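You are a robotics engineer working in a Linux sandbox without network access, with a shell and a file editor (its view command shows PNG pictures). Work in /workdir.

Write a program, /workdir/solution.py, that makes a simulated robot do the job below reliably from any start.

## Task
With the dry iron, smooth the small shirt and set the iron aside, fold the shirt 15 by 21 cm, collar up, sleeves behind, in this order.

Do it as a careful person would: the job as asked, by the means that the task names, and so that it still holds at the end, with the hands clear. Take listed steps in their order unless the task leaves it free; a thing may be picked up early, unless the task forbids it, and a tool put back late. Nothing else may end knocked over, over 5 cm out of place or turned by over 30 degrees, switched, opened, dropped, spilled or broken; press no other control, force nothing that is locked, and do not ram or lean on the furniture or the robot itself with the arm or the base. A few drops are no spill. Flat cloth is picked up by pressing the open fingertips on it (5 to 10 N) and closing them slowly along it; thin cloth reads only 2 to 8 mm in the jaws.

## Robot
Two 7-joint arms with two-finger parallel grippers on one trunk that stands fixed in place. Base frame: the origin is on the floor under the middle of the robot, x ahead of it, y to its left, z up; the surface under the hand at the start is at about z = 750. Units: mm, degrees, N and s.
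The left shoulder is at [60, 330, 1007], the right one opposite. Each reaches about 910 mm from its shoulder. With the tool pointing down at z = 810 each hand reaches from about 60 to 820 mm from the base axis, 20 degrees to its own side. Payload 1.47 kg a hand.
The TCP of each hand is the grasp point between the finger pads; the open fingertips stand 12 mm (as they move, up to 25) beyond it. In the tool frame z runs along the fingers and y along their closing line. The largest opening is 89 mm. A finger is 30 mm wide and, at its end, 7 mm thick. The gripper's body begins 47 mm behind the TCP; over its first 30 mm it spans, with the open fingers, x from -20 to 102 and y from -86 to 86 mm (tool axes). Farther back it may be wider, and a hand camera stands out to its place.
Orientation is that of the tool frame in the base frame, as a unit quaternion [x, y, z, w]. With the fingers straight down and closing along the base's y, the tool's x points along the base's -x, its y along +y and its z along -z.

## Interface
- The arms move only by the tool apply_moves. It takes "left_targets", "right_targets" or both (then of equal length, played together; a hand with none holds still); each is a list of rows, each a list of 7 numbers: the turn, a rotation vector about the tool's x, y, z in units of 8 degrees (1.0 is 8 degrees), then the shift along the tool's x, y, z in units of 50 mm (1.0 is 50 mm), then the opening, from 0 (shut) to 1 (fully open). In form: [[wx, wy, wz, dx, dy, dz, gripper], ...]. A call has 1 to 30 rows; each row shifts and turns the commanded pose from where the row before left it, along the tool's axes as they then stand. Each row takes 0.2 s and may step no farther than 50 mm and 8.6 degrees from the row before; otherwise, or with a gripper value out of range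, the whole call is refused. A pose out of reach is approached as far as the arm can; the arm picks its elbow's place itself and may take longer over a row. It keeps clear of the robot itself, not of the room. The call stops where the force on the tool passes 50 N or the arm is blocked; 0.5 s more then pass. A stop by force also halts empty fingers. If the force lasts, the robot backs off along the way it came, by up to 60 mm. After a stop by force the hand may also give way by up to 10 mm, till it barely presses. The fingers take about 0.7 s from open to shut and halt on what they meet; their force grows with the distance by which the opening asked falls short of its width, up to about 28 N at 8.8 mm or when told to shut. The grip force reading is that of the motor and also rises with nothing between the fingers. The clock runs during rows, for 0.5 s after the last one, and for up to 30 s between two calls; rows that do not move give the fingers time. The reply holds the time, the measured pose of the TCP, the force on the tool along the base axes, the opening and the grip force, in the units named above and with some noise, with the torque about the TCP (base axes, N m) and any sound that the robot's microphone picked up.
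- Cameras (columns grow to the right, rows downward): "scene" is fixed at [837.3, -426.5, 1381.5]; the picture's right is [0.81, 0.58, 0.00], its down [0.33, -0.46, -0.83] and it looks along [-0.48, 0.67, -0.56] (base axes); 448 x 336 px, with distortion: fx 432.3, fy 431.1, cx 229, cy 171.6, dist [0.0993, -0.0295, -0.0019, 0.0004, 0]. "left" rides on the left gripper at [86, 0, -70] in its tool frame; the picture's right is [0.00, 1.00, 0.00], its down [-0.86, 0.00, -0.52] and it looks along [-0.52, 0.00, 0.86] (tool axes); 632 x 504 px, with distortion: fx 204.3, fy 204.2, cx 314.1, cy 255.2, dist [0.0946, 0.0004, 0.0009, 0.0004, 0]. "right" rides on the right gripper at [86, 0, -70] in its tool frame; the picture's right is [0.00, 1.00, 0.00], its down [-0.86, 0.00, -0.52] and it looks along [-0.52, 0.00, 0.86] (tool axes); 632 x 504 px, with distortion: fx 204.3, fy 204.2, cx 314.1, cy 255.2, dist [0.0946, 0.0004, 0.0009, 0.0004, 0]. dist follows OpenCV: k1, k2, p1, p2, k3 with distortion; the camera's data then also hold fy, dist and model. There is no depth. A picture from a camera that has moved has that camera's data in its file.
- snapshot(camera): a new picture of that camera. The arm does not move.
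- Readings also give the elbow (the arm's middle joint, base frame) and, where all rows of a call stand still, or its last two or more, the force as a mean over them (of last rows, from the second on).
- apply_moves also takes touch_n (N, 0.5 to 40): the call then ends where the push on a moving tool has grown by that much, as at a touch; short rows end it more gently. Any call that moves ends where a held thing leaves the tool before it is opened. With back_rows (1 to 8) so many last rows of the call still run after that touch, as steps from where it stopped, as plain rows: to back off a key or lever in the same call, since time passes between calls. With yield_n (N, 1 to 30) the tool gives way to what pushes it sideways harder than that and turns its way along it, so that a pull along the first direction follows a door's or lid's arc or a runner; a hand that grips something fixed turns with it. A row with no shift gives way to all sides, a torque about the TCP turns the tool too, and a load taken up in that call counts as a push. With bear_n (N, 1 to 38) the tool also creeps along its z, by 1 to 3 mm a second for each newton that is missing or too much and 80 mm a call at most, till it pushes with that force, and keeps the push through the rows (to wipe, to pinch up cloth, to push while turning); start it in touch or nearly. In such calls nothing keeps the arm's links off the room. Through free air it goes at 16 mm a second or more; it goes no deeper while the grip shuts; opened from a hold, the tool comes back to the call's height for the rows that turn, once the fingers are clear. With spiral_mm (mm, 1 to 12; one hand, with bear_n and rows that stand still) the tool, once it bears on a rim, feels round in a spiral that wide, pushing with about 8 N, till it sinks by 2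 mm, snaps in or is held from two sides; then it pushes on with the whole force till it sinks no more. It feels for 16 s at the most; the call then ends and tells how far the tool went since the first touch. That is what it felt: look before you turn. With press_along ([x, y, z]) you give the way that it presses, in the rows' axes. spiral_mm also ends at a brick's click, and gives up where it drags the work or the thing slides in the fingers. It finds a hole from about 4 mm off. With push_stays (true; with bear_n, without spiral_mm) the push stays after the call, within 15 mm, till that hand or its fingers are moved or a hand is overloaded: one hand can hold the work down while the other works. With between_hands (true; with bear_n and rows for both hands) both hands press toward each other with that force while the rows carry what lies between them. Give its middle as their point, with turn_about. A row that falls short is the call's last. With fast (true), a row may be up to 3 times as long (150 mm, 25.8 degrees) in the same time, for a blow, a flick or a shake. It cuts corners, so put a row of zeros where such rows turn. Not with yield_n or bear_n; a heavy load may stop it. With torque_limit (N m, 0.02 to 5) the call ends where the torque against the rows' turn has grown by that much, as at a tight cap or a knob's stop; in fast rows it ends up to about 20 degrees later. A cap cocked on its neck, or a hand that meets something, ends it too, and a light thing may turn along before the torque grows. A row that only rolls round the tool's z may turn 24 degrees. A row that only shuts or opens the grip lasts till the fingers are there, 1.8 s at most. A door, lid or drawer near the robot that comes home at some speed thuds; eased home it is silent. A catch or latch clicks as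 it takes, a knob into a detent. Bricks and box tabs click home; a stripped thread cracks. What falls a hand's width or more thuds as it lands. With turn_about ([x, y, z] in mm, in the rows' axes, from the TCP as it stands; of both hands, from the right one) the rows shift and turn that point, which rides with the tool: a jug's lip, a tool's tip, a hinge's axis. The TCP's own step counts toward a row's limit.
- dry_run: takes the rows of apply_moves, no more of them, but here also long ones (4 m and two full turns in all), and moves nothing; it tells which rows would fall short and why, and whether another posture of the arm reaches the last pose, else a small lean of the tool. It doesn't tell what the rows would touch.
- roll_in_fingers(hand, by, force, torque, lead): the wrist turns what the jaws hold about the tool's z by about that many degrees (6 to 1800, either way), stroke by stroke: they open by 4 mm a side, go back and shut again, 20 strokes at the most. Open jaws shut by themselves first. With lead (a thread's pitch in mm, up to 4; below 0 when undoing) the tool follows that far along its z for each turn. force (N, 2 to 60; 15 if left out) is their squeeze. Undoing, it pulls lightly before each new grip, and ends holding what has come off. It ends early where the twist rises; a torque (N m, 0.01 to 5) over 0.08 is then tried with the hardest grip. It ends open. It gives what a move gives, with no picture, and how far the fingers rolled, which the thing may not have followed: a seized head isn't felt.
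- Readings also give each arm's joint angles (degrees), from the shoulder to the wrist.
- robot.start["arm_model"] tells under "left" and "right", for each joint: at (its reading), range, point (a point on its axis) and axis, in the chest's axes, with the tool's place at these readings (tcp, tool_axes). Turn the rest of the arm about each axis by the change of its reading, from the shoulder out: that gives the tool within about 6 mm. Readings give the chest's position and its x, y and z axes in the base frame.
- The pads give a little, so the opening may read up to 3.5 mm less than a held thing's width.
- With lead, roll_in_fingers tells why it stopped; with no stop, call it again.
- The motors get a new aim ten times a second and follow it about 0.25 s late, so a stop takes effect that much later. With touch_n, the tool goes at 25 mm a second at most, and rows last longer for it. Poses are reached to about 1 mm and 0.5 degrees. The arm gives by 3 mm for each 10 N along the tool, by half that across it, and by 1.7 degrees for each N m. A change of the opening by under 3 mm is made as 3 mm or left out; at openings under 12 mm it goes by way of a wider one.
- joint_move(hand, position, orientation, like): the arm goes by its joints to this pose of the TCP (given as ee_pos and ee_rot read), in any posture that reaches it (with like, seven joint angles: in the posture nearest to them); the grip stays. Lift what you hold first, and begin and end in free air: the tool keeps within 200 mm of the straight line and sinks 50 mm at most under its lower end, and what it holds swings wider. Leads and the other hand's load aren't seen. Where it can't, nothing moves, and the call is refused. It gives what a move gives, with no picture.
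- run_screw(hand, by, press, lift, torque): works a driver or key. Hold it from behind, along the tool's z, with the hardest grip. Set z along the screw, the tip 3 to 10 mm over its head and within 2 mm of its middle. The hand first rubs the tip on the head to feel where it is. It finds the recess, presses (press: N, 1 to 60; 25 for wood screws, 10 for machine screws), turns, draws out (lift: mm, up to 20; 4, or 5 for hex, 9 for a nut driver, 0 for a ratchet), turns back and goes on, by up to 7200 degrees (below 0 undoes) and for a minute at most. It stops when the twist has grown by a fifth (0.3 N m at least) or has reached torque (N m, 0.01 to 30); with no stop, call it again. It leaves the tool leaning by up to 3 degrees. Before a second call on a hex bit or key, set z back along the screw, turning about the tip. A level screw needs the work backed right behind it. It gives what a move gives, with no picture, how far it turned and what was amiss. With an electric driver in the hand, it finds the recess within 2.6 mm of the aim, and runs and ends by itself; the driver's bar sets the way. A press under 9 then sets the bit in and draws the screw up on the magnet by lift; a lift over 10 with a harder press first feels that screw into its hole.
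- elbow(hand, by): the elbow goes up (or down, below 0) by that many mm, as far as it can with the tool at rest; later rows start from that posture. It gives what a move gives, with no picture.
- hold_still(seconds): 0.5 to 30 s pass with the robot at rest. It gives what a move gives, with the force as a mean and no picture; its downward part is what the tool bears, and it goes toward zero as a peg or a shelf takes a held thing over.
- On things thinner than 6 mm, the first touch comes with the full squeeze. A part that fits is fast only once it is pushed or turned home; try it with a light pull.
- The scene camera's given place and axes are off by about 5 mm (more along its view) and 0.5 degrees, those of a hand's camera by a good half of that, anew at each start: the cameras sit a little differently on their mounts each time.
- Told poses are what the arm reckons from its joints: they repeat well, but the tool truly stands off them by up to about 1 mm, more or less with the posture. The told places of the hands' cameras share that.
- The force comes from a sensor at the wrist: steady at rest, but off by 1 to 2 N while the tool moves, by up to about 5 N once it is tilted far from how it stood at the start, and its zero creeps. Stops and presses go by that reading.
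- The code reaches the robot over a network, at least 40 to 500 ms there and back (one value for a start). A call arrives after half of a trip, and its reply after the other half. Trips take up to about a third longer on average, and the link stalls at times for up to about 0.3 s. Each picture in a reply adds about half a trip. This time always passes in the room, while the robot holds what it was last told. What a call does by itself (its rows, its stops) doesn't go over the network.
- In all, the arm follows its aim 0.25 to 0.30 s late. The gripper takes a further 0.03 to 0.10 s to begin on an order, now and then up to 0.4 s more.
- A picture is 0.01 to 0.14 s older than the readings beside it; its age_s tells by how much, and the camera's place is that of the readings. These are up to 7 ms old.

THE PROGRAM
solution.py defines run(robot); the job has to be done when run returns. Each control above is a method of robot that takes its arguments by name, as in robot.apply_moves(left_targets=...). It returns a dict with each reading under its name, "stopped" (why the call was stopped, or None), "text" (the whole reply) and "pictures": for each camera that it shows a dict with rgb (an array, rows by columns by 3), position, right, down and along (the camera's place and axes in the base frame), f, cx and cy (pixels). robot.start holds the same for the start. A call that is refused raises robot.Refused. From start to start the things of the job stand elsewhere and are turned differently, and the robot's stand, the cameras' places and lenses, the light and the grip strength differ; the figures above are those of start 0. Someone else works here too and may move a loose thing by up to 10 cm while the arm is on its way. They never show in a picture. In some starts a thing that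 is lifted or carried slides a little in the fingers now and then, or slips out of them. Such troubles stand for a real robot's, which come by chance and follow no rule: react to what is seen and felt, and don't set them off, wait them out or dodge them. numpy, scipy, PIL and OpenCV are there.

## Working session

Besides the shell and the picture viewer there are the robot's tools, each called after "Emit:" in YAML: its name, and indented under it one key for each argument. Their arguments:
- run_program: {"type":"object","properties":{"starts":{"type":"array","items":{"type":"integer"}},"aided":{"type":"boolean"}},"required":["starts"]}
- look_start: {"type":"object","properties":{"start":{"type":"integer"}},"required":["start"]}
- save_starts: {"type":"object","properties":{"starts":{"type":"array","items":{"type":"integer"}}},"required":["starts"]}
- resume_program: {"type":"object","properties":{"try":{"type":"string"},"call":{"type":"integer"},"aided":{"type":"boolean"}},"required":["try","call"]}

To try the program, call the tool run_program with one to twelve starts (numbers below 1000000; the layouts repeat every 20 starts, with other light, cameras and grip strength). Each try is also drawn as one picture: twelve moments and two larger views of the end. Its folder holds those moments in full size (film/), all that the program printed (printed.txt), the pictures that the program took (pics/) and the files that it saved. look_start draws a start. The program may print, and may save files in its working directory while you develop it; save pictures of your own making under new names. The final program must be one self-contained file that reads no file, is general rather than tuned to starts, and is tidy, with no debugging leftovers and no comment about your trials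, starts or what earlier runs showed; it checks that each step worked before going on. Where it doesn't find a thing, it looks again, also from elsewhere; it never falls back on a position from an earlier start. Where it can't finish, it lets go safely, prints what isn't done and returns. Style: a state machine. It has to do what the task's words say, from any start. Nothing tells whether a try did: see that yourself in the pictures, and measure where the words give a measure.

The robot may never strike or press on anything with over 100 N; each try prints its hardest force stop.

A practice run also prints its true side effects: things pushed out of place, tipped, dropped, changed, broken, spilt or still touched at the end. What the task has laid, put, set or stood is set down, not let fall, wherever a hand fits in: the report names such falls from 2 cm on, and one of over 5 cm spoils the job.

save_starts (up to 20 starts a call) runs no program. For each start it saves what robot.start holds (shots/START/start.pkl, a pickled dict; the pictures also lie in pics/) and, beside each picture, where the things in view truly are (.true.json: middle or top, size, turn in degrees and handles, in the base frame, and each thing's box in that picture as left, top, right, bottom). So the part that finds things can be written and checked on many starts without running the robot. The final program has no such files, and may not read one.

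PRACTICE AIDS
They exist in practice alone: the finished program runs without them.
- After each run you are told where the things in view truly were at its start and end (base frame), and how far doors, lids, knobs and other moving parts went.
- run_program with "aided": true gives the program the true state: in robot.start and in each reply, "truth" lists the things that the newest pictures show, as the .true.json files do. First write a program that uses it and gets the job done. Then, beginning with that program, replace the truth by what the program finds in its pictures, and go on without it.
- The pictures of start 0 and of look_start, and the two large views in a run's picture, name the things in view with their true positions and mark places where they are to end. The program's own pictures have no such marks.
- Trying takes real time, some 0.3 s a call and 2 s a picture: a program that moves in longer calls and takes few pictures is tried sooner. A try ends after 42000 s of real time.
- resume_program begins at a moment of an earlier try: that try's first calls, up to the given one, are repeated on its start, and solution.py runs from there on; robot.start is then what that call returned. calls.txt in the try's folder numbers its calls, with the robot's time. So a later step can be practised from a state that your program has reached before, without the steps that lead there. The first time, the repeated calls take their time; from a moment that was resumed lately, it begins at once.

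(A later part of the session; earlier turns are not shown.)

```bash
cd /workdir
for s in 14 79; do grep -v '^       ' runs/008_start$s/log.txt | cut -c1-150 | sed -n '6,26p'; done; for s in 7 27 47; do grep -v '^\[turned\|^\[low\|^\[arc' runs/008_start$s/log.txt | cut -c1-150 ; done
```

```text
lift t14.6 [690, 252, 890] F[0.5, 0.4, -8.9] T[-0.03, 0.02, 0.03] gap28.0 j7=-155 iron h[694.0, 252.0, 893.0] yaw0.0 tilt0
carry t16.6 [668, 159, 889] F[-0.1, 0.2, -8.8] T[-0.05, 0.05, -0.03] gap28.0 j7=-106 iron h[671.0, 162.0, 893.0] yaw43.0 tilt0
carry t18.8 [646, 66, 889] F[0.1, 0.0, -8.9] T[-0.05, 0.03, -0.02] gap28.0 j7=-56 iron h[646.0, 70.0, 892.0] yaw87.0 tilt0
carry t20.9 [623, -27, 889] F[0.5, 0.1, -8.8] T[-0.06, 0.01, -0.04] gap28.0 j7=-7 iron h[621.0, -25.0, 893.0] yaw131.0 tilt0
carry t23.1 [601, -119, 888] F[1.0, 0.2, -8.9] T[-0.02, -0.04, -0.05] gap28.0 j7=6 iron h[598.0, -117.0, 892.0] yaw140.0 tilt0
touch t26.4 [601, -120, 851] F[0.6, -0.1, -6.6] T[-0.02, -0.03, -0.04] gap28.0 j7=7 iron h[598.0, -118.0, 854.0] yaw140.0 tilt0
175 0 t27.9 [602, -121, 850] F[0.1, 0.2, -2.9] T[-0.04, -0.07, -0.05] gap28.0 j7=7 iron h[599.0, -118.0, 854.0] yaw140.0 tilt0
175 0 t29.5 [601, -120, 853] F[1.6, -1.0, 1.8] T[0.14, 0.09, -0.04] gap28.0 j7=18 iron h[599.0, -118.0, 854.0] yaw140.0 tilt0
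60 0 t31.9 [715, -138, 853] F[-0.2, 0.4, -2.5] T[0.12, 0.08, -0.02] gap28.0 j7=4 iron h[713.0, -136.0, 854.0] yaw140.0 tilt0
SHORT ['left hand out of reach, approached as far as the arm can: row 5 (row 5: the arm is stretched; short by 11.0 mm and 0.0 degrees)']
60 -80 t34.1 [708, -192, 852] F[0.5, 1.9, 3.8] T[0.03, 0.13, -0.05] gap28.0 j7=4 iron h[705.0, -191.0, 854.0] yaw140.0 tilt1
SHORT ['left hand out of reach, approached as far as the arm can: row 1 (row 1: the arm is stretched; short by 13.0 mm and 0.0 degrees)']
200 -110 t35.1 [708, -193, 852] F[0.6, 1.7, 3.5] T[0.05, 0.11, -0.04] gap28.0 j7=3 iron h[705.0, -191.0, 854.0] yaw140.0 tilt1
SHORT ['left hand out of reach, approached as far as the arm can: row 1 (row 1: the arm is stretched; short by 15.0 mm and 0.0 degrees)']
200 100 t36.6 [708, -193, 852] F[0.7, 1.7, 3.2] T[0.04, 0.11, -0.04] gap28.0 j7=3 iron h[705.0, -191.0, 854.0] yaw140.0 tilt1
60 100 t39.6 [730, -43, 851] F[0.8, -2.2, 3.8] T[-0.03, -0.01, -0.01] gap28.0 j7=-2 iron h[728.0, -41.0, 853.0] yaw140.0 tilt0
175 0 t42.8 [604, -117, 852] F[3.1, 0.4, 4.2] T[0.03, 0.01, -0.06] gap28.0 j7=17 iron h[602.0, -115.0, 854.0] yaw140.0 tilt0
175 0 t44.9 [599, -119, 845] F[1.8, 0.8, -1.0] T[0.0, 0.03, -0.03] gap28.0 j7=6 iron h[598.0, -119.0, 854.0] yaw140.0 tilt1
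up t46.5 [598, -120, 888] F[1.0, 0.4, -9.7] T[-0.03, 0.01, -0.04] gap28.0 j7=5 iron h[598.0, -119.0, 896.0] yaw140.0 tilt2
back t54.3 [689, 252, 890] F[0.8, 0.1, -9.1] T[0.04, 0.01, 0.08] gap28.0 j7=-156 iron h[689.0, 252.0, 896.0] yaw0.0 tilt6
down t57.2 [689, 252, 853] F[1.5, -0.4, -7.2] T[0.06, 0.07, 0.1] gap28.0 j7=-155 iron h[689.0, 252.0, 861.0] yaw0.0 tilt0
lift t13.1 [590, 352, 889] F[0.4, -0.1, -9.7] T[0.01, 0.01, 0.04] gap28.1 j7=-171 iron h[594.0, 352.0, 893.0] yaw0.0 tilt0
carry t14.9 [567, 259, 890] F[-0.3, -0.4, -9.0] T[0.01, 0.05, -0.03] gap28.1 j7=-114 iron h[570.0, 263.0, 893.0] yaw50.0 tilt0
carry t16.8 [544, 166, 889] F[-0.1, 0.2, -9.1] T[-0.06, 0.01, -0.02] gap28.1 j7=-54 iron h[544.0, 171.0, 893.0] yaw100.0 tilt1
carry t18.6 [521, 73, 888] F[0.9, -0.1, -8.6] T[-0.02, -0.06, -0.06] gap28.1 j7=6 iron h[519.0, 76.0, 892.0] yaw149.0 tilt1
carry t20.4 [498, -20, 889] F[1.5, 0.4, -9.5] T[-0.04, -0.05, -0.1] gap28.1 j7=27 iron h[496.0, -18.0, 893.0] yaw159.0 tilt1
touch t23.2 [498, -20, 851] F[0.8, 0.1, -7.4] T[-0.03, -0.11, -0.08] gap28.1 j7=28 iron h[496.0, -18.0, 855.0] yaw159.0 tilt1
175 0 t24.4 [500, -21, 850] F[-0.3, 0.4, -1.8] T[0.04, -0.08, -0.08] gap28.1 j7=29 iron h[497.0, -19.0, 854.0] yaw160.0 tilt0
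60 0 t26.1 [385, -29, 850] F[2.4, 0.6, -3.5] T[-0.01, -0.11, -0.13] gap28.1 j7=35 iron h[382.0, -27.0, 854.0] yaw160.0 tilt0
60 90 t27.5 [378, 60, 850] F[0.7, -1.2, -3.0] T[-0.06, -0.03, -0.09] gap28.1 j7=20 iron h[375.0, 62.0, 854.0] yaw160.0 tilt0
220 90 t29.6 [537, 73, 850] F[-0.8, 0.1, -2.2] T[-0.02, -0.03, -0.01] gap28.1 j7=16 iron h[534.0, 75.0, 854.0] yaw160.0 tilt0
220 140 t30.6 [534, 121, 850] F[0.6, -2.0, 3.1] T[0.01, -0.08, -0.03] gap28.1 j7=10 iron h[531.0, 123.0, 853.0] yaw160.0 tilt0
200 0 t32.4 [526, -16, 850] F[-0.1, 1.6, 4.5] T[0.05, 0.04, -0.05] gap28.1 j7=25 iron h[522.0, -14.0, 854.0] yaw160.0 tilt0
200 -110 t34.0 [532, -129, 850] F[0.7, 2.1, 3.1] T[0.02, 0.1, -0.07] gap28.1 j7=33 iron h[529.0, -127.0, 853.0] yaw160.0 tilt0
50 -100 t36.0 [385, -130, 849] F[5.9, 1.0, 3.4] T[-0.02, 0.15, -0.17] gap28.1 j7=44 iron h[383.0, -128.0, 853.0] yaw160.0 tilt0
60 0 t37.7 [381, -32, 850] F[0.8, -1.8, 3.6] T[-0.05, -0.01, -0.05] gap28.1 j7=34 iron h[378.0, -31.0, 854.0] yaw160.0 tilt0
175 0 t39.3 [499, -18, 850] F[-1.5, -0.1, 3.3] T[-0.01, 0.1, -0.02] gap28.1 j7=26 iron h[496.0, -16.0, 854.0] yaw160.0 tilt0
up t40.8 [500, -18, 886] F[0.1, 0.2, -9.6] T[-0.03, -0.04, -0.03] gap28.1 j7=25 iron h[497.0, -16.0, 890.0] yaw160.0 tilt1
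back t47.9 [590, 352, 888] F[0.5, 0.0, -8.9] T[0.05, -0.03, 0.08] gap28.1 j7=-175 iron h[595.0, 353.0, 893.0] yaw0.0 tilt0
down t50.3 [590, 352, 857] F[0.5, -0.3, -8.2] T[0.06, -0.01, 0.06] gap28.1 j7=-174 iron h[595.0, 353.0, 861.0] yaw0.0 tilt0
t52.5 [570, 351, 967] F[0.3, 0.0, -0.2] T[0.01, 0.04, 0.0] gap48.3 j7=-176 iron h[595.0, 353.0, 861.0] yaw0.0 tilt0
SHORT ['left hand out of reach, approached as far as the arm can: row 7 (row 7: joint 7 at its end (1 is at the shoulder); short by 4.0 mm and 3.0 deg
7
{'op': 40, 'hem': (22, 129), 'sleeve': (233, 188), 'asym': 1, 'lead': 0.25, 'lean': 20, 'sweep': 10, 'h': 10, 'short': 6, 'hop': 50, 'hU': 342, 'hlean
    l [486.6, 60.3, 776.7] F [-0.4, 0.5, 4.4] gap 35.9 0.3 q [21, 24, 12, 121, -8, 36, 82]
    r [652.8, -113.2, 776.9] F [-0.1, -0.3, 3.7] gap 35.9 0.1 q [-2, 48, 30, 84, -27, 54, -8]
after turn [[319, -206, 1], [13, -190, 1], [52, 153, 1], [312, 140, 2], [183, 179, 6]] top 778.0
 frame [602.   4.] -91 [[1, -154, 1], [2, 153, 1], [346, 130, 1], [346, -131, 2], [378, 1, 6]] top 778.0
    l [454.8, 159.1, 778.5] F [-0.1, -0.3, -0.4] gap 40.0 0.0 q [19, 12, 4, 137, -2, 30, 114]
    r [393.4, -50.2, 778.6] F [0.2, 0.2, 0.3] gap 40.0 0.1 q [39, 13, 1, 136, 0, 31, 131]
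[pinch] t=38.5 real=941 
    l [475.8, 157.9, 776.9] F [-1.0, -0.8, 6.9] gap 4.1 27.7 q [18, 16, 4, 133, -2, 31, 113]
    r [414.8, -49.1, 776.8] F [-1.1, 0.3, 9.0] gap 3.3 11.6 q [38, 16, 0, 132, -1, 32, 130]
   [[2, -131, 2], [-1, 147, 2], [347, 124, 2], [344, -138, 1], [377, -7, 6]] top 778.0
drag [[0, -132, 5], [11, 156, 2], [357, 119, 2], [345, -142, -6], [383, -13, 6]] top 778.0
    l [450.4, 159.6, 782.5] F [-0.5, -0.5, -0.3] gap 3.7 27.9 q [18, 22, 3, 119, 7, 58, 105]
    r [505.7, -51.6, 781.9] F [0.5, 0.7, 0.7] gap 3.0 11.4 q [30, 38, -3, 94, 12, 67, 112]
   [[0, -31, 10], [10, 154, 2], [357, 119, 2], [343, -15, 12], [383, -13, 6]] top 779.0
after side -1 [[3, -12, 15], [11, 157, 1], [358, 120, 2], [343, -18, 15], [383, -13, 6]] top 778.0
 frame [463.   3.] -93 [[-1, -16, 15], [0, 154, 1], [348, 131, 2], [339, -6, 15], [379, 0, 6]] top 778.0
    l [621.2, 146.2, 779.6] F [0.3, -0.6, 0.1] gap 40.0 0.1 q [-2, 39, 24, 98, -21, 48, 118]
    r [667.5, -67.9, 778.7] F [0.1, 0.3, 0.2] gap 40.3 0.0 q [10, 52, 20, 73, -19, 58, 126]
[pinch] t=68.5 real=2209 
    l [603.1, 146.4, 777.0] F [1.3, -0.7, 6.9] gap 4.8 6.0 q [-3, 36, 24, 103, -20, 44, 119]
    r [649.7, -65.2, 777.1] F [1.4, 0.4, 7.2] gap 3.3 10.4 q [10, 49, 20, 80, -19, 54, 128]
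   [[-2, -11, 15], [2, 136, 2], [343, 140, 1], [338, 2, 14], [377, 9, 6]] top 778.0
    l [489.6, 153.9, 783.2] F [0.8, -0.9, 0.6] gap 4.8 5.1 q [6, 13, 12, 142, -50, 10, 152]
    r [417.1, -52.3, 784.1] F [-0.1, 1.2, 1.2] gap 3.0 10.5 q [38, 12, 0, 141, -46, 18, 175]
   [[-2, -12, 14], [2, 28, 11], [342, 14, 15], [340, 4, 11], [377, 11, 6]] top 779.0
after side 1 [[0, -18, 14], [3, 5, 16], [345, 15, 15], [340, -6, 11], [379, 2, 6]] top 779.0
[pinch] t=92.9 real=2782 
    l [456.6, -164.5, 779.9] F [0.1, -1.5, 5.3] gap 3.7 10.2 q [46, 44, 7, 85, -6, 50, 52]
    l [475.2, 182.2, 795.3] F [0.4, -0.7, -0.2] gap 3.3 8.7 q [9, 13, 0, 135, 50, 40, -35]
   [[6, -24, 12], [8, 0, 15], [34, 18, 7], [44, -27, 10], [10, -1, 23]] top 800.0
after half [[6, -24, 11], [8, 0, 14], [34, 18, 7], [44, -27, 10], [4, 0, 22]] top 796.0
27
{'op': 46, 'hem': (22, 122), 'sleeve': (236, 182), 'asym': 1, 'lead': 0.25, 'lean': 0, 'sweep': 15, 'h': 10, 'short': 6, 'hop': 46, 'hU': 348, 'hlean'
    l [486.5, 59.7, 776.9] F [0.4, 0.4, 2.9] gap 36.0 0.2 q [20, 24, 13, 120, -9, 36, 83]
    r [652.9, -112.8, 776.4] F [-0.7, -0.9, 3.5] gap 36.0 0.1 q [-2, 49, 30, 84, -28, 55, -8]
after turn [[320, -205, 1], [13, -191, 1], [51, 153, 2], [312, 143, 2], [182, 180, 6]] top 778.0
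 frame [602.   4.] -91 [[0, -154, 1], [1, 153, 1], [347, 130, 2], [347, -131, 2], [379, 1, 6]] top 778.0
    l [458.8, 159.0, 778.8] F [0.2, 0.2, 0.3] gap 46.0 0.2 q [18, 13, 5, 137, -2, 30, 114]
    r [396.8, -55.3, 779.0] F [-0.3, 0.0, -0.1] gap 46.4 0.1 q [41, 13, -2, 136, 1, 31, 129]
[pinch] t=38.7 real=1335 
    l [483.9, 157.9, 776.7] F [-1.0, 0.0, 7.7] gap 3.2 7.5 q [18, 17, 4, 132, -2, 32, 113]
    r [421.1, -54.1, 776.6] F [-1.0, 0.4, 5.4] gap 4.0 8.8 q [40, 16, -2, 132, 1, 31, 127]
   [[1, -121, 3], [0, 149, 1], [348, 125, 2], [343, -137, 2], [378, -6, 6]] top 777.0
drag [[1, -125, 7], [-7, 150, 10], [339, 137, 3], [341, -125, 1], [372, 7, 6]] top 778.0
    l [433.3, 159.1, 785.4] F [0.2, -0.3, 0.5] gap 3.2 8.2 q [19, 8, 5, 141, -1, 30, 115]
    r [491.7, -55.8, 785.4] F [0.1, 0.1, 0.7] gap 4.4 9.1 q [36, 23, -4, 119, 3, 38, 121]
   [[0, -37, 12], [-1, 150, 10], [343, 133, 2], [340, -22, 12], [375, 3, 6]] top 778.0
after side -1 [[4, -15, 14], [-1, 150, 9], [343, 133, 2], [340, -25, 12], [375, 2, 6]] top 778.0
 frame [467.   7.] -90 [[6, -12, 14], [3, 153, 9], [347, 132, 2], [342, -26, 12], [377, 0, 6]] top 778.0
    l [611.4, 160.1, 779.8] F [0.2, 0.1, 0.4] gap 46.0 0.0 q [-5, 37, 25, 102, -21, 46, 121]
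    r [672.0, -53.4, 778.7] F [-0.5, -0.3, -0.4] gap 45.6 0.1 q [20, 53, 6, 70, -6, 58, 117]
[pinch] t=68.8 real=2186 
    l [590.8, 160.0, 776.7] F [0.6, 0.6, 7.8] gap 3.6 7.6 q [-5, 34, 25, 107, -21, 43, 122]
    r [651.0, -52.8, 776.6] F [0.1, -0.1, 7.2] gap 3.6 8.1 q [21, 48, 6, 78, -6, 53, 118]
   [[6, -4, 13], [4, 126, 12], [347, 138, 1], [340, -20, 12], [376, 6, 6]] top 778.0
    l [497.3, 160.6, 784.9] F [0.2, 0.1, 0.4] gap 3.6 7.5 q [-7, 20, 28, 128, -15, 36, 122]
    r [437.8, -53.2, 785.5] F [-0.2, 0.3, 0.6] gap 3.6 9.0 q [27, 17, 9, 128, -4, 35, 129]
   [[5, -10, 13], [4, 32, 20], [343, 15, 12], [341, -20, 12], [376, 6, 6]] top 779.0
after side 1 [[5, -15, 16], [5, 9, 20], [345, 21, 14], [342, -19, 10], [376, 7, 6]] top 778.0
[pinch] t=99.4 real=2816 
    l [475.5, -184.8, 784.5] F [0.3, 0.0, 0.1] gap 8.4 18.5 q [48, 50, 5, 74, -4, 56, 54]
    l [474.4, 220.1, 795.4] F [0.5, 0.0, -0.3] gap 8.4 18.8 q [4, 16, -8, 134, 64, 55, -54]
   [[10, -25, 15], [9, -3, 20], [37, 6, 17], [53, -47, 7], [-13, 0, 27]] top 797.0
after half [[10, -23, 14], [9, -2, 18], [37, 6, 17], [53, -48, 7], [-11, 1, 15]] top 783.0
47
{'op': 50, 'hem': (25, 116), 'sleeve': (250, 168), 'asym': 1, 'lead': 0, 'lean': 30, 'sweep': 10, 'h': 10, 'short': 6, 'hop': 70, 'hU': 325, 'hlean': 
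    l [486.3, 60.0, 776.6] F [0.1, 0.4, 4.3] gap 35.3 0.2 q [21, 24, 12, 121, -8, 36, 82]
    r [652.5, -114.1, 776.8] F [-0.4, 0.0, 3.9] gap 35.6 0.3 q [-2, 48, 30, 84, -27, 54, -8]
after turn [[319, -206, 1], [13, -189, 1], [52, 154, 1], [312, 141, 2], [183, 180, 6]] top 778.0
 frame [602.   4.] -91 [[0, -154, 1], [2, 153, 1], [347, 130, 1], [347, -131, 2], [379, 1, 6]] top 778.0
    l [463.8, 155.9, 779.3] F [0.3, -0.2, 0.1] gap 49.9 0.1 q [20, 14, 4, 135, -2, 31, 114]
    r [408.3, -68.0, 778.8] F [0.1, 0.0, 0.1] gap 49.9 0.1 q [37, 13, 0, 136, 0, 31, 128]
[pinch] t=33.1 real=868 
    l [490.8, 154.7, 776.3] F [-1.4, -0.7, 8.6] gap 3.7 6.7 q [19, 18, 3, 130, -2, 32, 113]
    r [434.5, -66.7, 776.8] F [-0.7, 0.7, 7.1] gap 4.3 7.6 q [36, 17, -1, 131, 1, 32, 125]
   [[8, -114, 3], [-2, 144, 1], [346, 124, 2], [344, -136, 4], [378, -7, 6]] top 778.0
drag [[9, -118, 7], [1, 155, 2], [348, 129, 3], [344, -132, -1], [378, -2, 6]] top 778.0
    l [439.7, 156.3, 782.2] F [0.2, -0.4, 0.1] gap 3.7 6.4 q [18, 28, 2, 111, 9, 70, 104]
    r [489.2, -69.7, 780.9] F [-0.4, 1.5, -0.4] gap 4.3 7.4 q [27, 41, -2, 89, 15, 78, 109]
   [[7, -42, 12], [4, 157, 1], [351, 127, 3], [341, -26, 15], [380, -5, 6]] top 781.0
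after side -1 [[4, -28, 17], [4, 162, 1], [352, 130, 2], [341, -24, 14], [379, -3, 6]] top 777.0
 frame [470.   6.] -93 [[5, -36, 17], [0, 154, 1], [348, 132, 2], [342, -22, 14], [379, 0, 6]] top 777.0
    l [618.3, 149.9, 779.3] F [0.4, 0.0, 0.0] gap 49.9 0.1 q [-3, 39, 25, 98, -21, 47, 118]
    r [660.5, -77.7, 778.7] F [0.3, 0.2, 0.2] gap 49.9 0.2 q [9, 50, 20, 77, -19, 56, 125]
[pinch] t=58.9 real=1931 
    l [594.7, 149.6, 776.7] F [1.5, -0.9, 6.4] gap 3.1 26.7 q [-4, 35, 25, 105, -20, 44, 120]
    r [637.1, -75.1, 777.1] F [1.3, 0.8, 7.1] gap 4.3 3.5 q [8, 46, 20, 86, -18, 51, 127]
   [[4, -25, 18], [4, 120, 1], [343, 136, 3], [341, -13, 13], [377, 10, 6]] top 778.0
    l [503.7, 156.2, 780.8] F [0.0, -1.4, 0.1] gap 3.1 26.8 q [70, 26, -56, 141, -64, -13, 176]
    r [440.8, -67.0, 782.2] F [0.6, 0.8, 1.0] gap 4.7 3.7 q [103, 28, -58, 148, 12, -1, 134]
   [[2, -32, 19], [4, 43, 11], [340, 24, 13], [341, -11, 12], [376, 13, 6]] top 783.0
after side 1 [[4, -39, 20], [2, -10, 15], [338, 17, 12], [341, -19, 13], [376, 7, 6]] top 778.0
[pinch] t=85.1 real=2551 
    l [472.0, -141.7, 780.3] F [0.0, -0.9, 7.5] gap 4.7 16.2 q [44, 42, 6, 88, -5, 49, 49]
    l [483.3, 176.4, 789.9] F [0.2, 0.1, 0.3] gap 4.0 26.5 q [0, 19, 4, 131, 63, 51, -50]
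   [[18, -33, 9], [24, -14, 6], [22, 8, 24], [17, -30, 26], [22, -4, 27]] top 821.0
after half [[18, -33, 8], [24, -14, 9], [0, 11, 17], [0, -28, 5], [-28, -1, 5]] top 789.0
```

View /workdir/runs/008_start7/film.png

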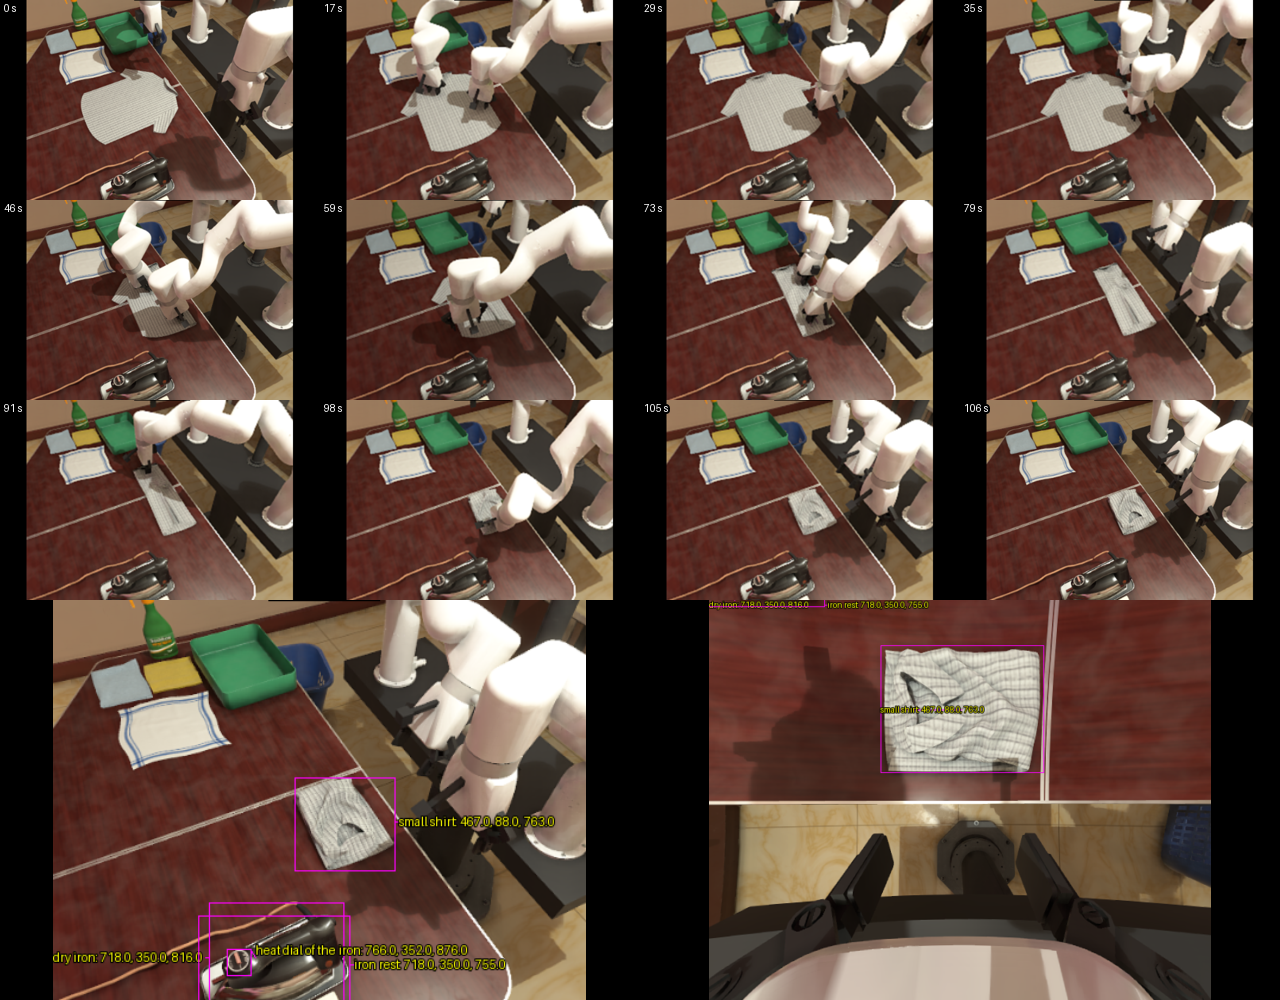

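```bash
cd /workdir && python - <<'EOF'
import cv2,numpy as np
T=[]
for s in (7,27,47):
    im=cv2.imread(f'runs/008_start{s}/film.png'); T.append(cv2.resize(im[600:830,820:1120],None,fx=2.1,fy=2.1,interpolation=cv2.INTER_CUBIC))
U=[]
for s in (7,27,47):
    im=cv2.imread(f'runs/008_start{s}/film.png'); U.append(cv2.resize(im[600:1000,53:586],(630,473),interpolation=cv2.INTER_CUBIC))
cv2.imwrite('out/z.jpg',np.vstack([np.hstack(T),np.hstack(U)]))
EOF
```

```text
(no output)
```

View /workdir/out/z.jpg

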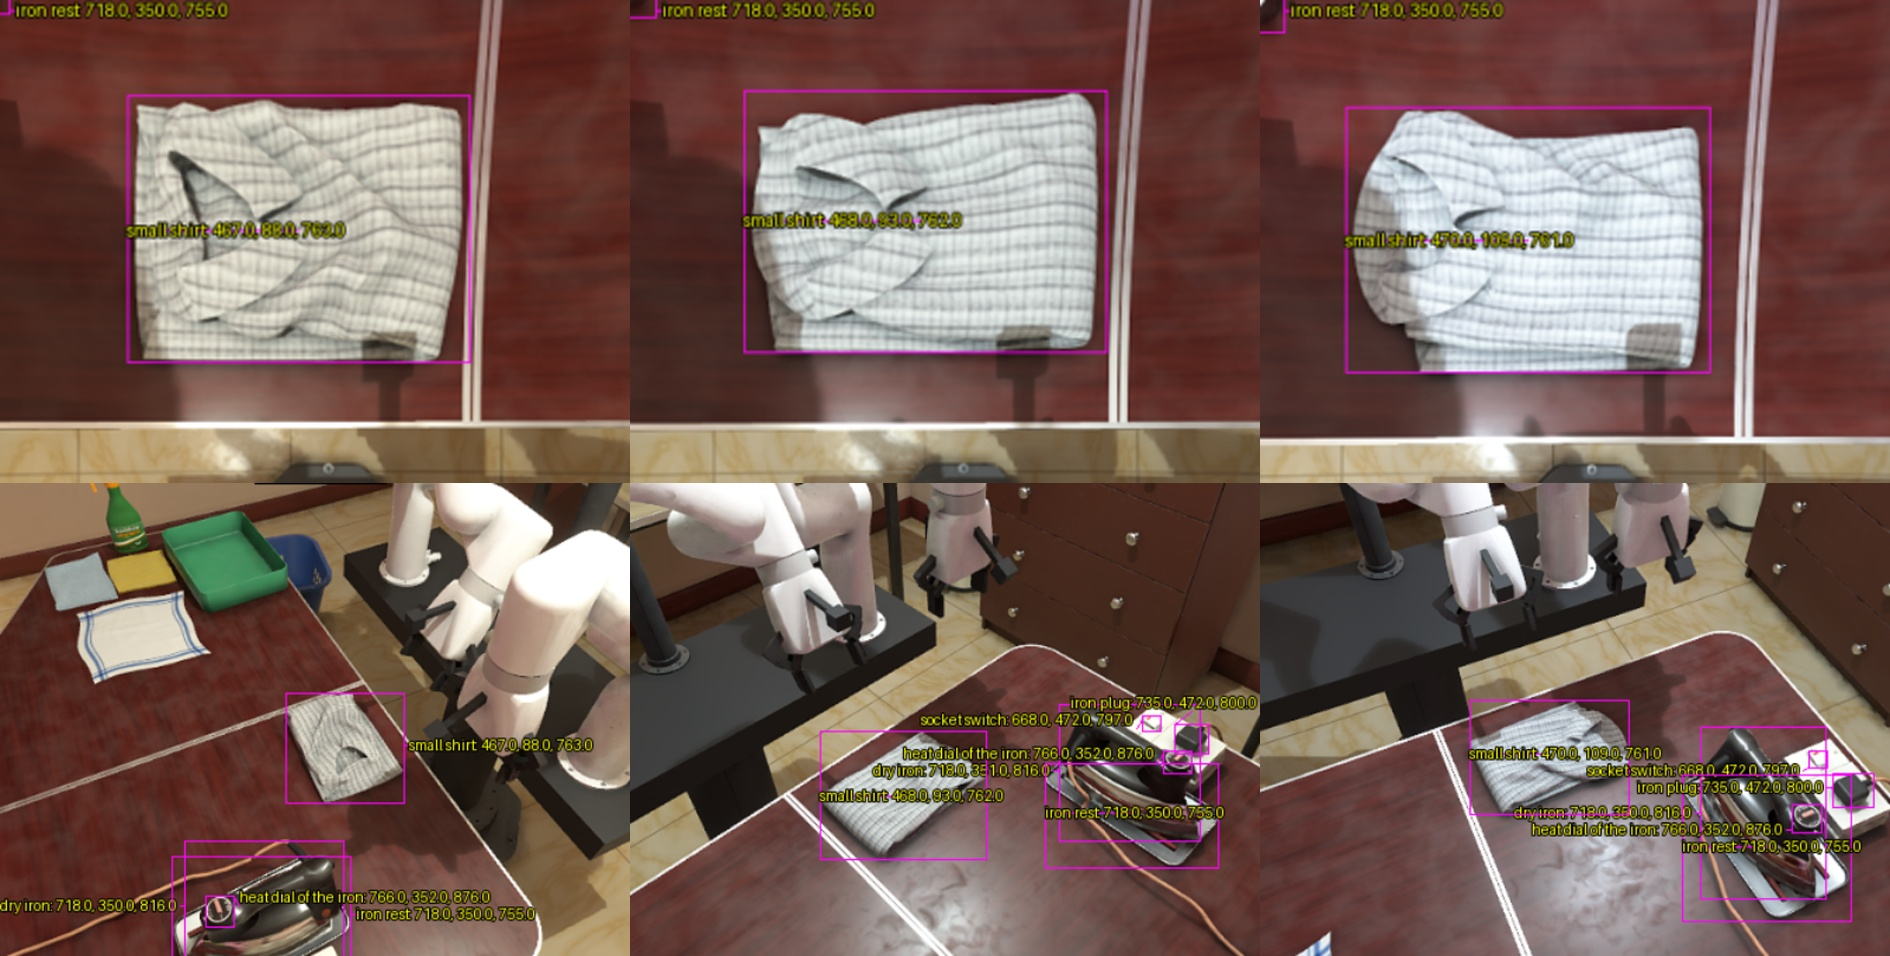

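```bash
cd /workdir
for s in 99 119; do sed -n '7,40p' runs/008_start$s/log.txt | sed -e 's/ T\[[^]]*\]//' -e 's/gap[0-9.]* j7=[-0-9]* //' -e 's/\], \[347.*//' | paste - - | cut -c1-200 | head -14; done; python - <<'EOF'
import cv2,numpy as np
T=[cv2.resize(cv2.imread(f'runs/008_start{s}/film.png')[600:900,780:1140],None,fx=2.5,fy=2.5,interpolation=cv2.INTER_CUBIC) for s in (39,59)]
cv2.imwrite('out/z.jpg',np.hstack(T))
EOF
```

```text
carry t11.7 [567, 260, 888] F[0.2, -0.1, -9.2] iron h[571.0, 260.0, 892.0] yaw28.0 tilt0	carry t13.7 [545, 166, 889] F[0.3, 0.0, -8.9] iron h[547.0, 168.0, 892.0] yaw56.0 tilt0
carry t15.4 [522, 73, 888] F[0.7, 0.4, -9.3] iron h[522.0, 76.0, 892.0] yaw84.0 tilt0	carry t17.2 [499, -20, 888] F[1.8, 0.5, -9.2] iron h[499.0, -16.0, 892.0] yaw90.0 tilt0
touch t19.8 [500, -20, 851] F[1.4, -0.2, -6.3] iron h[499.0, -17.0, 854.0] yaw90.0 tilt0	175 0 t21.0 [500, -20, 850] F[1.1, 1.2, -1.8] iron h[499.0, -17.0, 854.0] yaw90.0 tilt0
       [[0, -154, 1], [0, 153, 1	60 0 t23.2 [385, -29, 850] F[4.2, 1.1, -4.0] iron h[384.0, -25.0, 854.0] yaw90.0 tilt0
       [[0, -154, 1], [0, 153, 1	60 90 t25.0 [378, 60, 850] F[1.3, -0.8, -1.3] iron h[378.0, 63.0, 853.0] yaw89.0 tilt0
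       [[0, -154, 1], [0, 153, 2	220 90 t27.9 [537, 73, 850] F[-2.6, -0.3, 4.8] iron h[536.0, 76.0, 853.0] yaw90.0 tilt0
       [[-1, -138, 1], [30, 167, 2], [355, 124, 1	220 140 t29.3 [534, 122, 850] F[-0.8, -2.2, 3.3] iron h[534.0, 125.0, 853.0] yaw90.0 tilt0
       [[-5, -110, 1], [37, 194, 2], [358, 130, 1], [338, -124, 2], [380, 2, 6]] top 779.0	200 0 t32.0 [526, -16, 850] F[0.6, 1.3, 3.8] iron h[525.0, -13.0, 854.0] yaw90.0 tilt0
       [[-9, -111, 1], [37, 193, 2], [360, 128, 1], [339, -130, 3], [382, -3, 4]] top 784.0	200 -110 t34.2 [533, -128, 850] F[0.9, 2.8, 2.3] iron h[532.0, -124.0, 853.0] yaw90.0 tilt0
       [[-9, -111, 1], [37, 193, 2], [362, 127, 1], [338, -131, 3], [384, -4, 3]] top 767.0	50 -100 t36.9 [393, -125, 850] F[13.3, 5.7, 2.8] iron h[392.0, -122.0, 853.0] yaw92.0 tilt1
       [[-22, -107, 2], [32, 194, 1], [365, 118, 1], [320, -140, 3], [377, -17, 4]] top 764.0	60 0 t39.0 [378, -37, 850] F[2.0, -1.9, 4.7] iron h[377.0, -34.0, 853.0] yaw88.0 tilt0
       [[-24, -104, 1], [32, 194, 1], [365, 118, 1], [320, -140, 3], [377, -17, 4]] top 764.0	175 0 t41.4 [498, -20, 850] F[-1.4, -0.3, 3.5] iron h[497.0, -17.0, 854.0] yaw89.0 tilt0
       [[-21, -107, 1], [32, 194, 1], [365, 118, 1], [321, -141, 2], [377, -17, 4]] top 764.0	up t42.9 [499, -18, 887] F[0.5, -0.4, -9.2] iron h[498.0, -15.0, 891.0] yaw90.0 tilt0
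back t49.9 [588, 354, 887] F[0.5, -0.3, -9.3] iron h[593.0, 353.0, 891.0] yaw0.0 tilt0	down t52.2 [590, 354, 857] F[0.1, -0.3, -7.9] iron h[594.0, 353.0, 861.0] yaw0.0 tilt0
carry t12.9 [568, 259, 889] F[0.7, 0.8, -9.5] iron h[572.0, 259.0, 893.0] yaw8.0 tilt0	carry t15.0 [544, 166, 889] F[1.5, 0.8, -9.4] iron h[548.0, 167.0, 893.0] yaw16.0 tilt1
carry t17.1 [522, 73, 888] F[1.6, 0.9, -9.2] iron h[526.0, 74.0, 892.0] yaw23.0 tilt0	carry t19.2 [500, -20, 889] F[2.0, 1.2, -9.6] iron h[504.0, -18.0, 893.0] yaw25.0 tilt1
touch t22.9 [500, -20, 851] F[1.5, 0.4, -6.5] iron h[503.0, -19.0, 855.0] yaw25.0 tilt1	175 0 t24.4 [500, -20, 850] F[1.5, 1.0, -2.3] iron h[504.0, -19.0, 854.0] yaw25.0 tilt0
       [[0, -154, 1], [0, 153, 1	60 0 t27.3 [397, -22, 855] F[16.0, 7.8, -0.7] iron h[406.0, -14.0, 860.0] yaw43.0 tilt7
       [[0, -154, 1], [-2, 154, 1], [346, 131, 2], [346, -131, 3], [379, 0, 6]] top 777.0	60 90 t29.8 [376, 57, 856] F[12.5, 3.9, -4.8] iron h[388.0, 66.0, 859.0] yaw34.0 tilt6
       [[-1, -153, 1], [-1, 153, 1], [346, 131, 2], [346, -131, 3], [379, 0, 6]] top 777.0	220 90 t34.0 [532, 63, 854] F[-1.0, 0.5, -2.7] iron h[549.0, 70.0, 854.0] yaw22.0 tilt0
       [[-1, -153, 1], [-1, 153, 1], [346, 131, 1	220 140 t35.9 [535, 121, 854] F[0.3, -2.0, 4.9] iron h[552.0, 129.0, 853.0] yaw25.0 tilt0
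       [[-1, -153, 1], [-1, 153, 1], [346, 131, 1	200 0 t39.8 [526, -16, 854] F[0.3, 2.7, 4.8] iron h[543.0, -9.0, 854.0] yaw25.0 tilt1
       [[-1, -153, 1], [-1, 153, 1], [346, 130, 1	200 -110 t42.8 [533, -127, 853] F[0.7, 3.0, 4.3] iron h[550.0, -120.0, 853.0] yaw25.0 tilt1
       [[-1, -153, 1], [-1, 153, 1], [346, 130, 1	50 -100 t47.3 [424, -106, 854] F[12.2, 6.3, -1.6] iron h[438.0, -91.0, 854.0] yaw46.0 tilt1
       [[-1, -153, 1], [-1, 153, 1], [346, 130, 1], [345, -132, 3], [380, -1, 4]] top 762.0	60 0 t50.4 [394, -26, 854] F[20.0, 7.3, 1.9] iron h[410.0, -15.0, 854.0] yaw36.0 tilt0
       [[-3, -151, 1], [-1, 153, 1], [346, 130, 1], [345, -132, 3], [380, -1, 4]] top 762.0	175 0 t53.1 [484, -36, 853] F[-2.4, 0.5, 6.3] iron h[505.0, -29.0, 854.0] yaw21.0 tilt1
       [[-3, -151, 1], [-1, 153, 1], [346, 130, 1], [345, -132, 3], [380, -1, 3]] top 762.0	up t54.9 [483, -35, 884] F[0.9, 0.5, -8.3] iron h[504.0, -28.0, 877.0] yaw21.0 tilt11
back t62.9 [588, 353, 885] F[-0.2, -0.1, -9.0] iron h[606.0, 353.0, 878.0] yaw1.0 tilt9	down t65.1 [588, 352, 866] F[0.2, 0.2, -5.4] iron h[605.0, 352.0, 861.0] yaw0.0 tilt0
```

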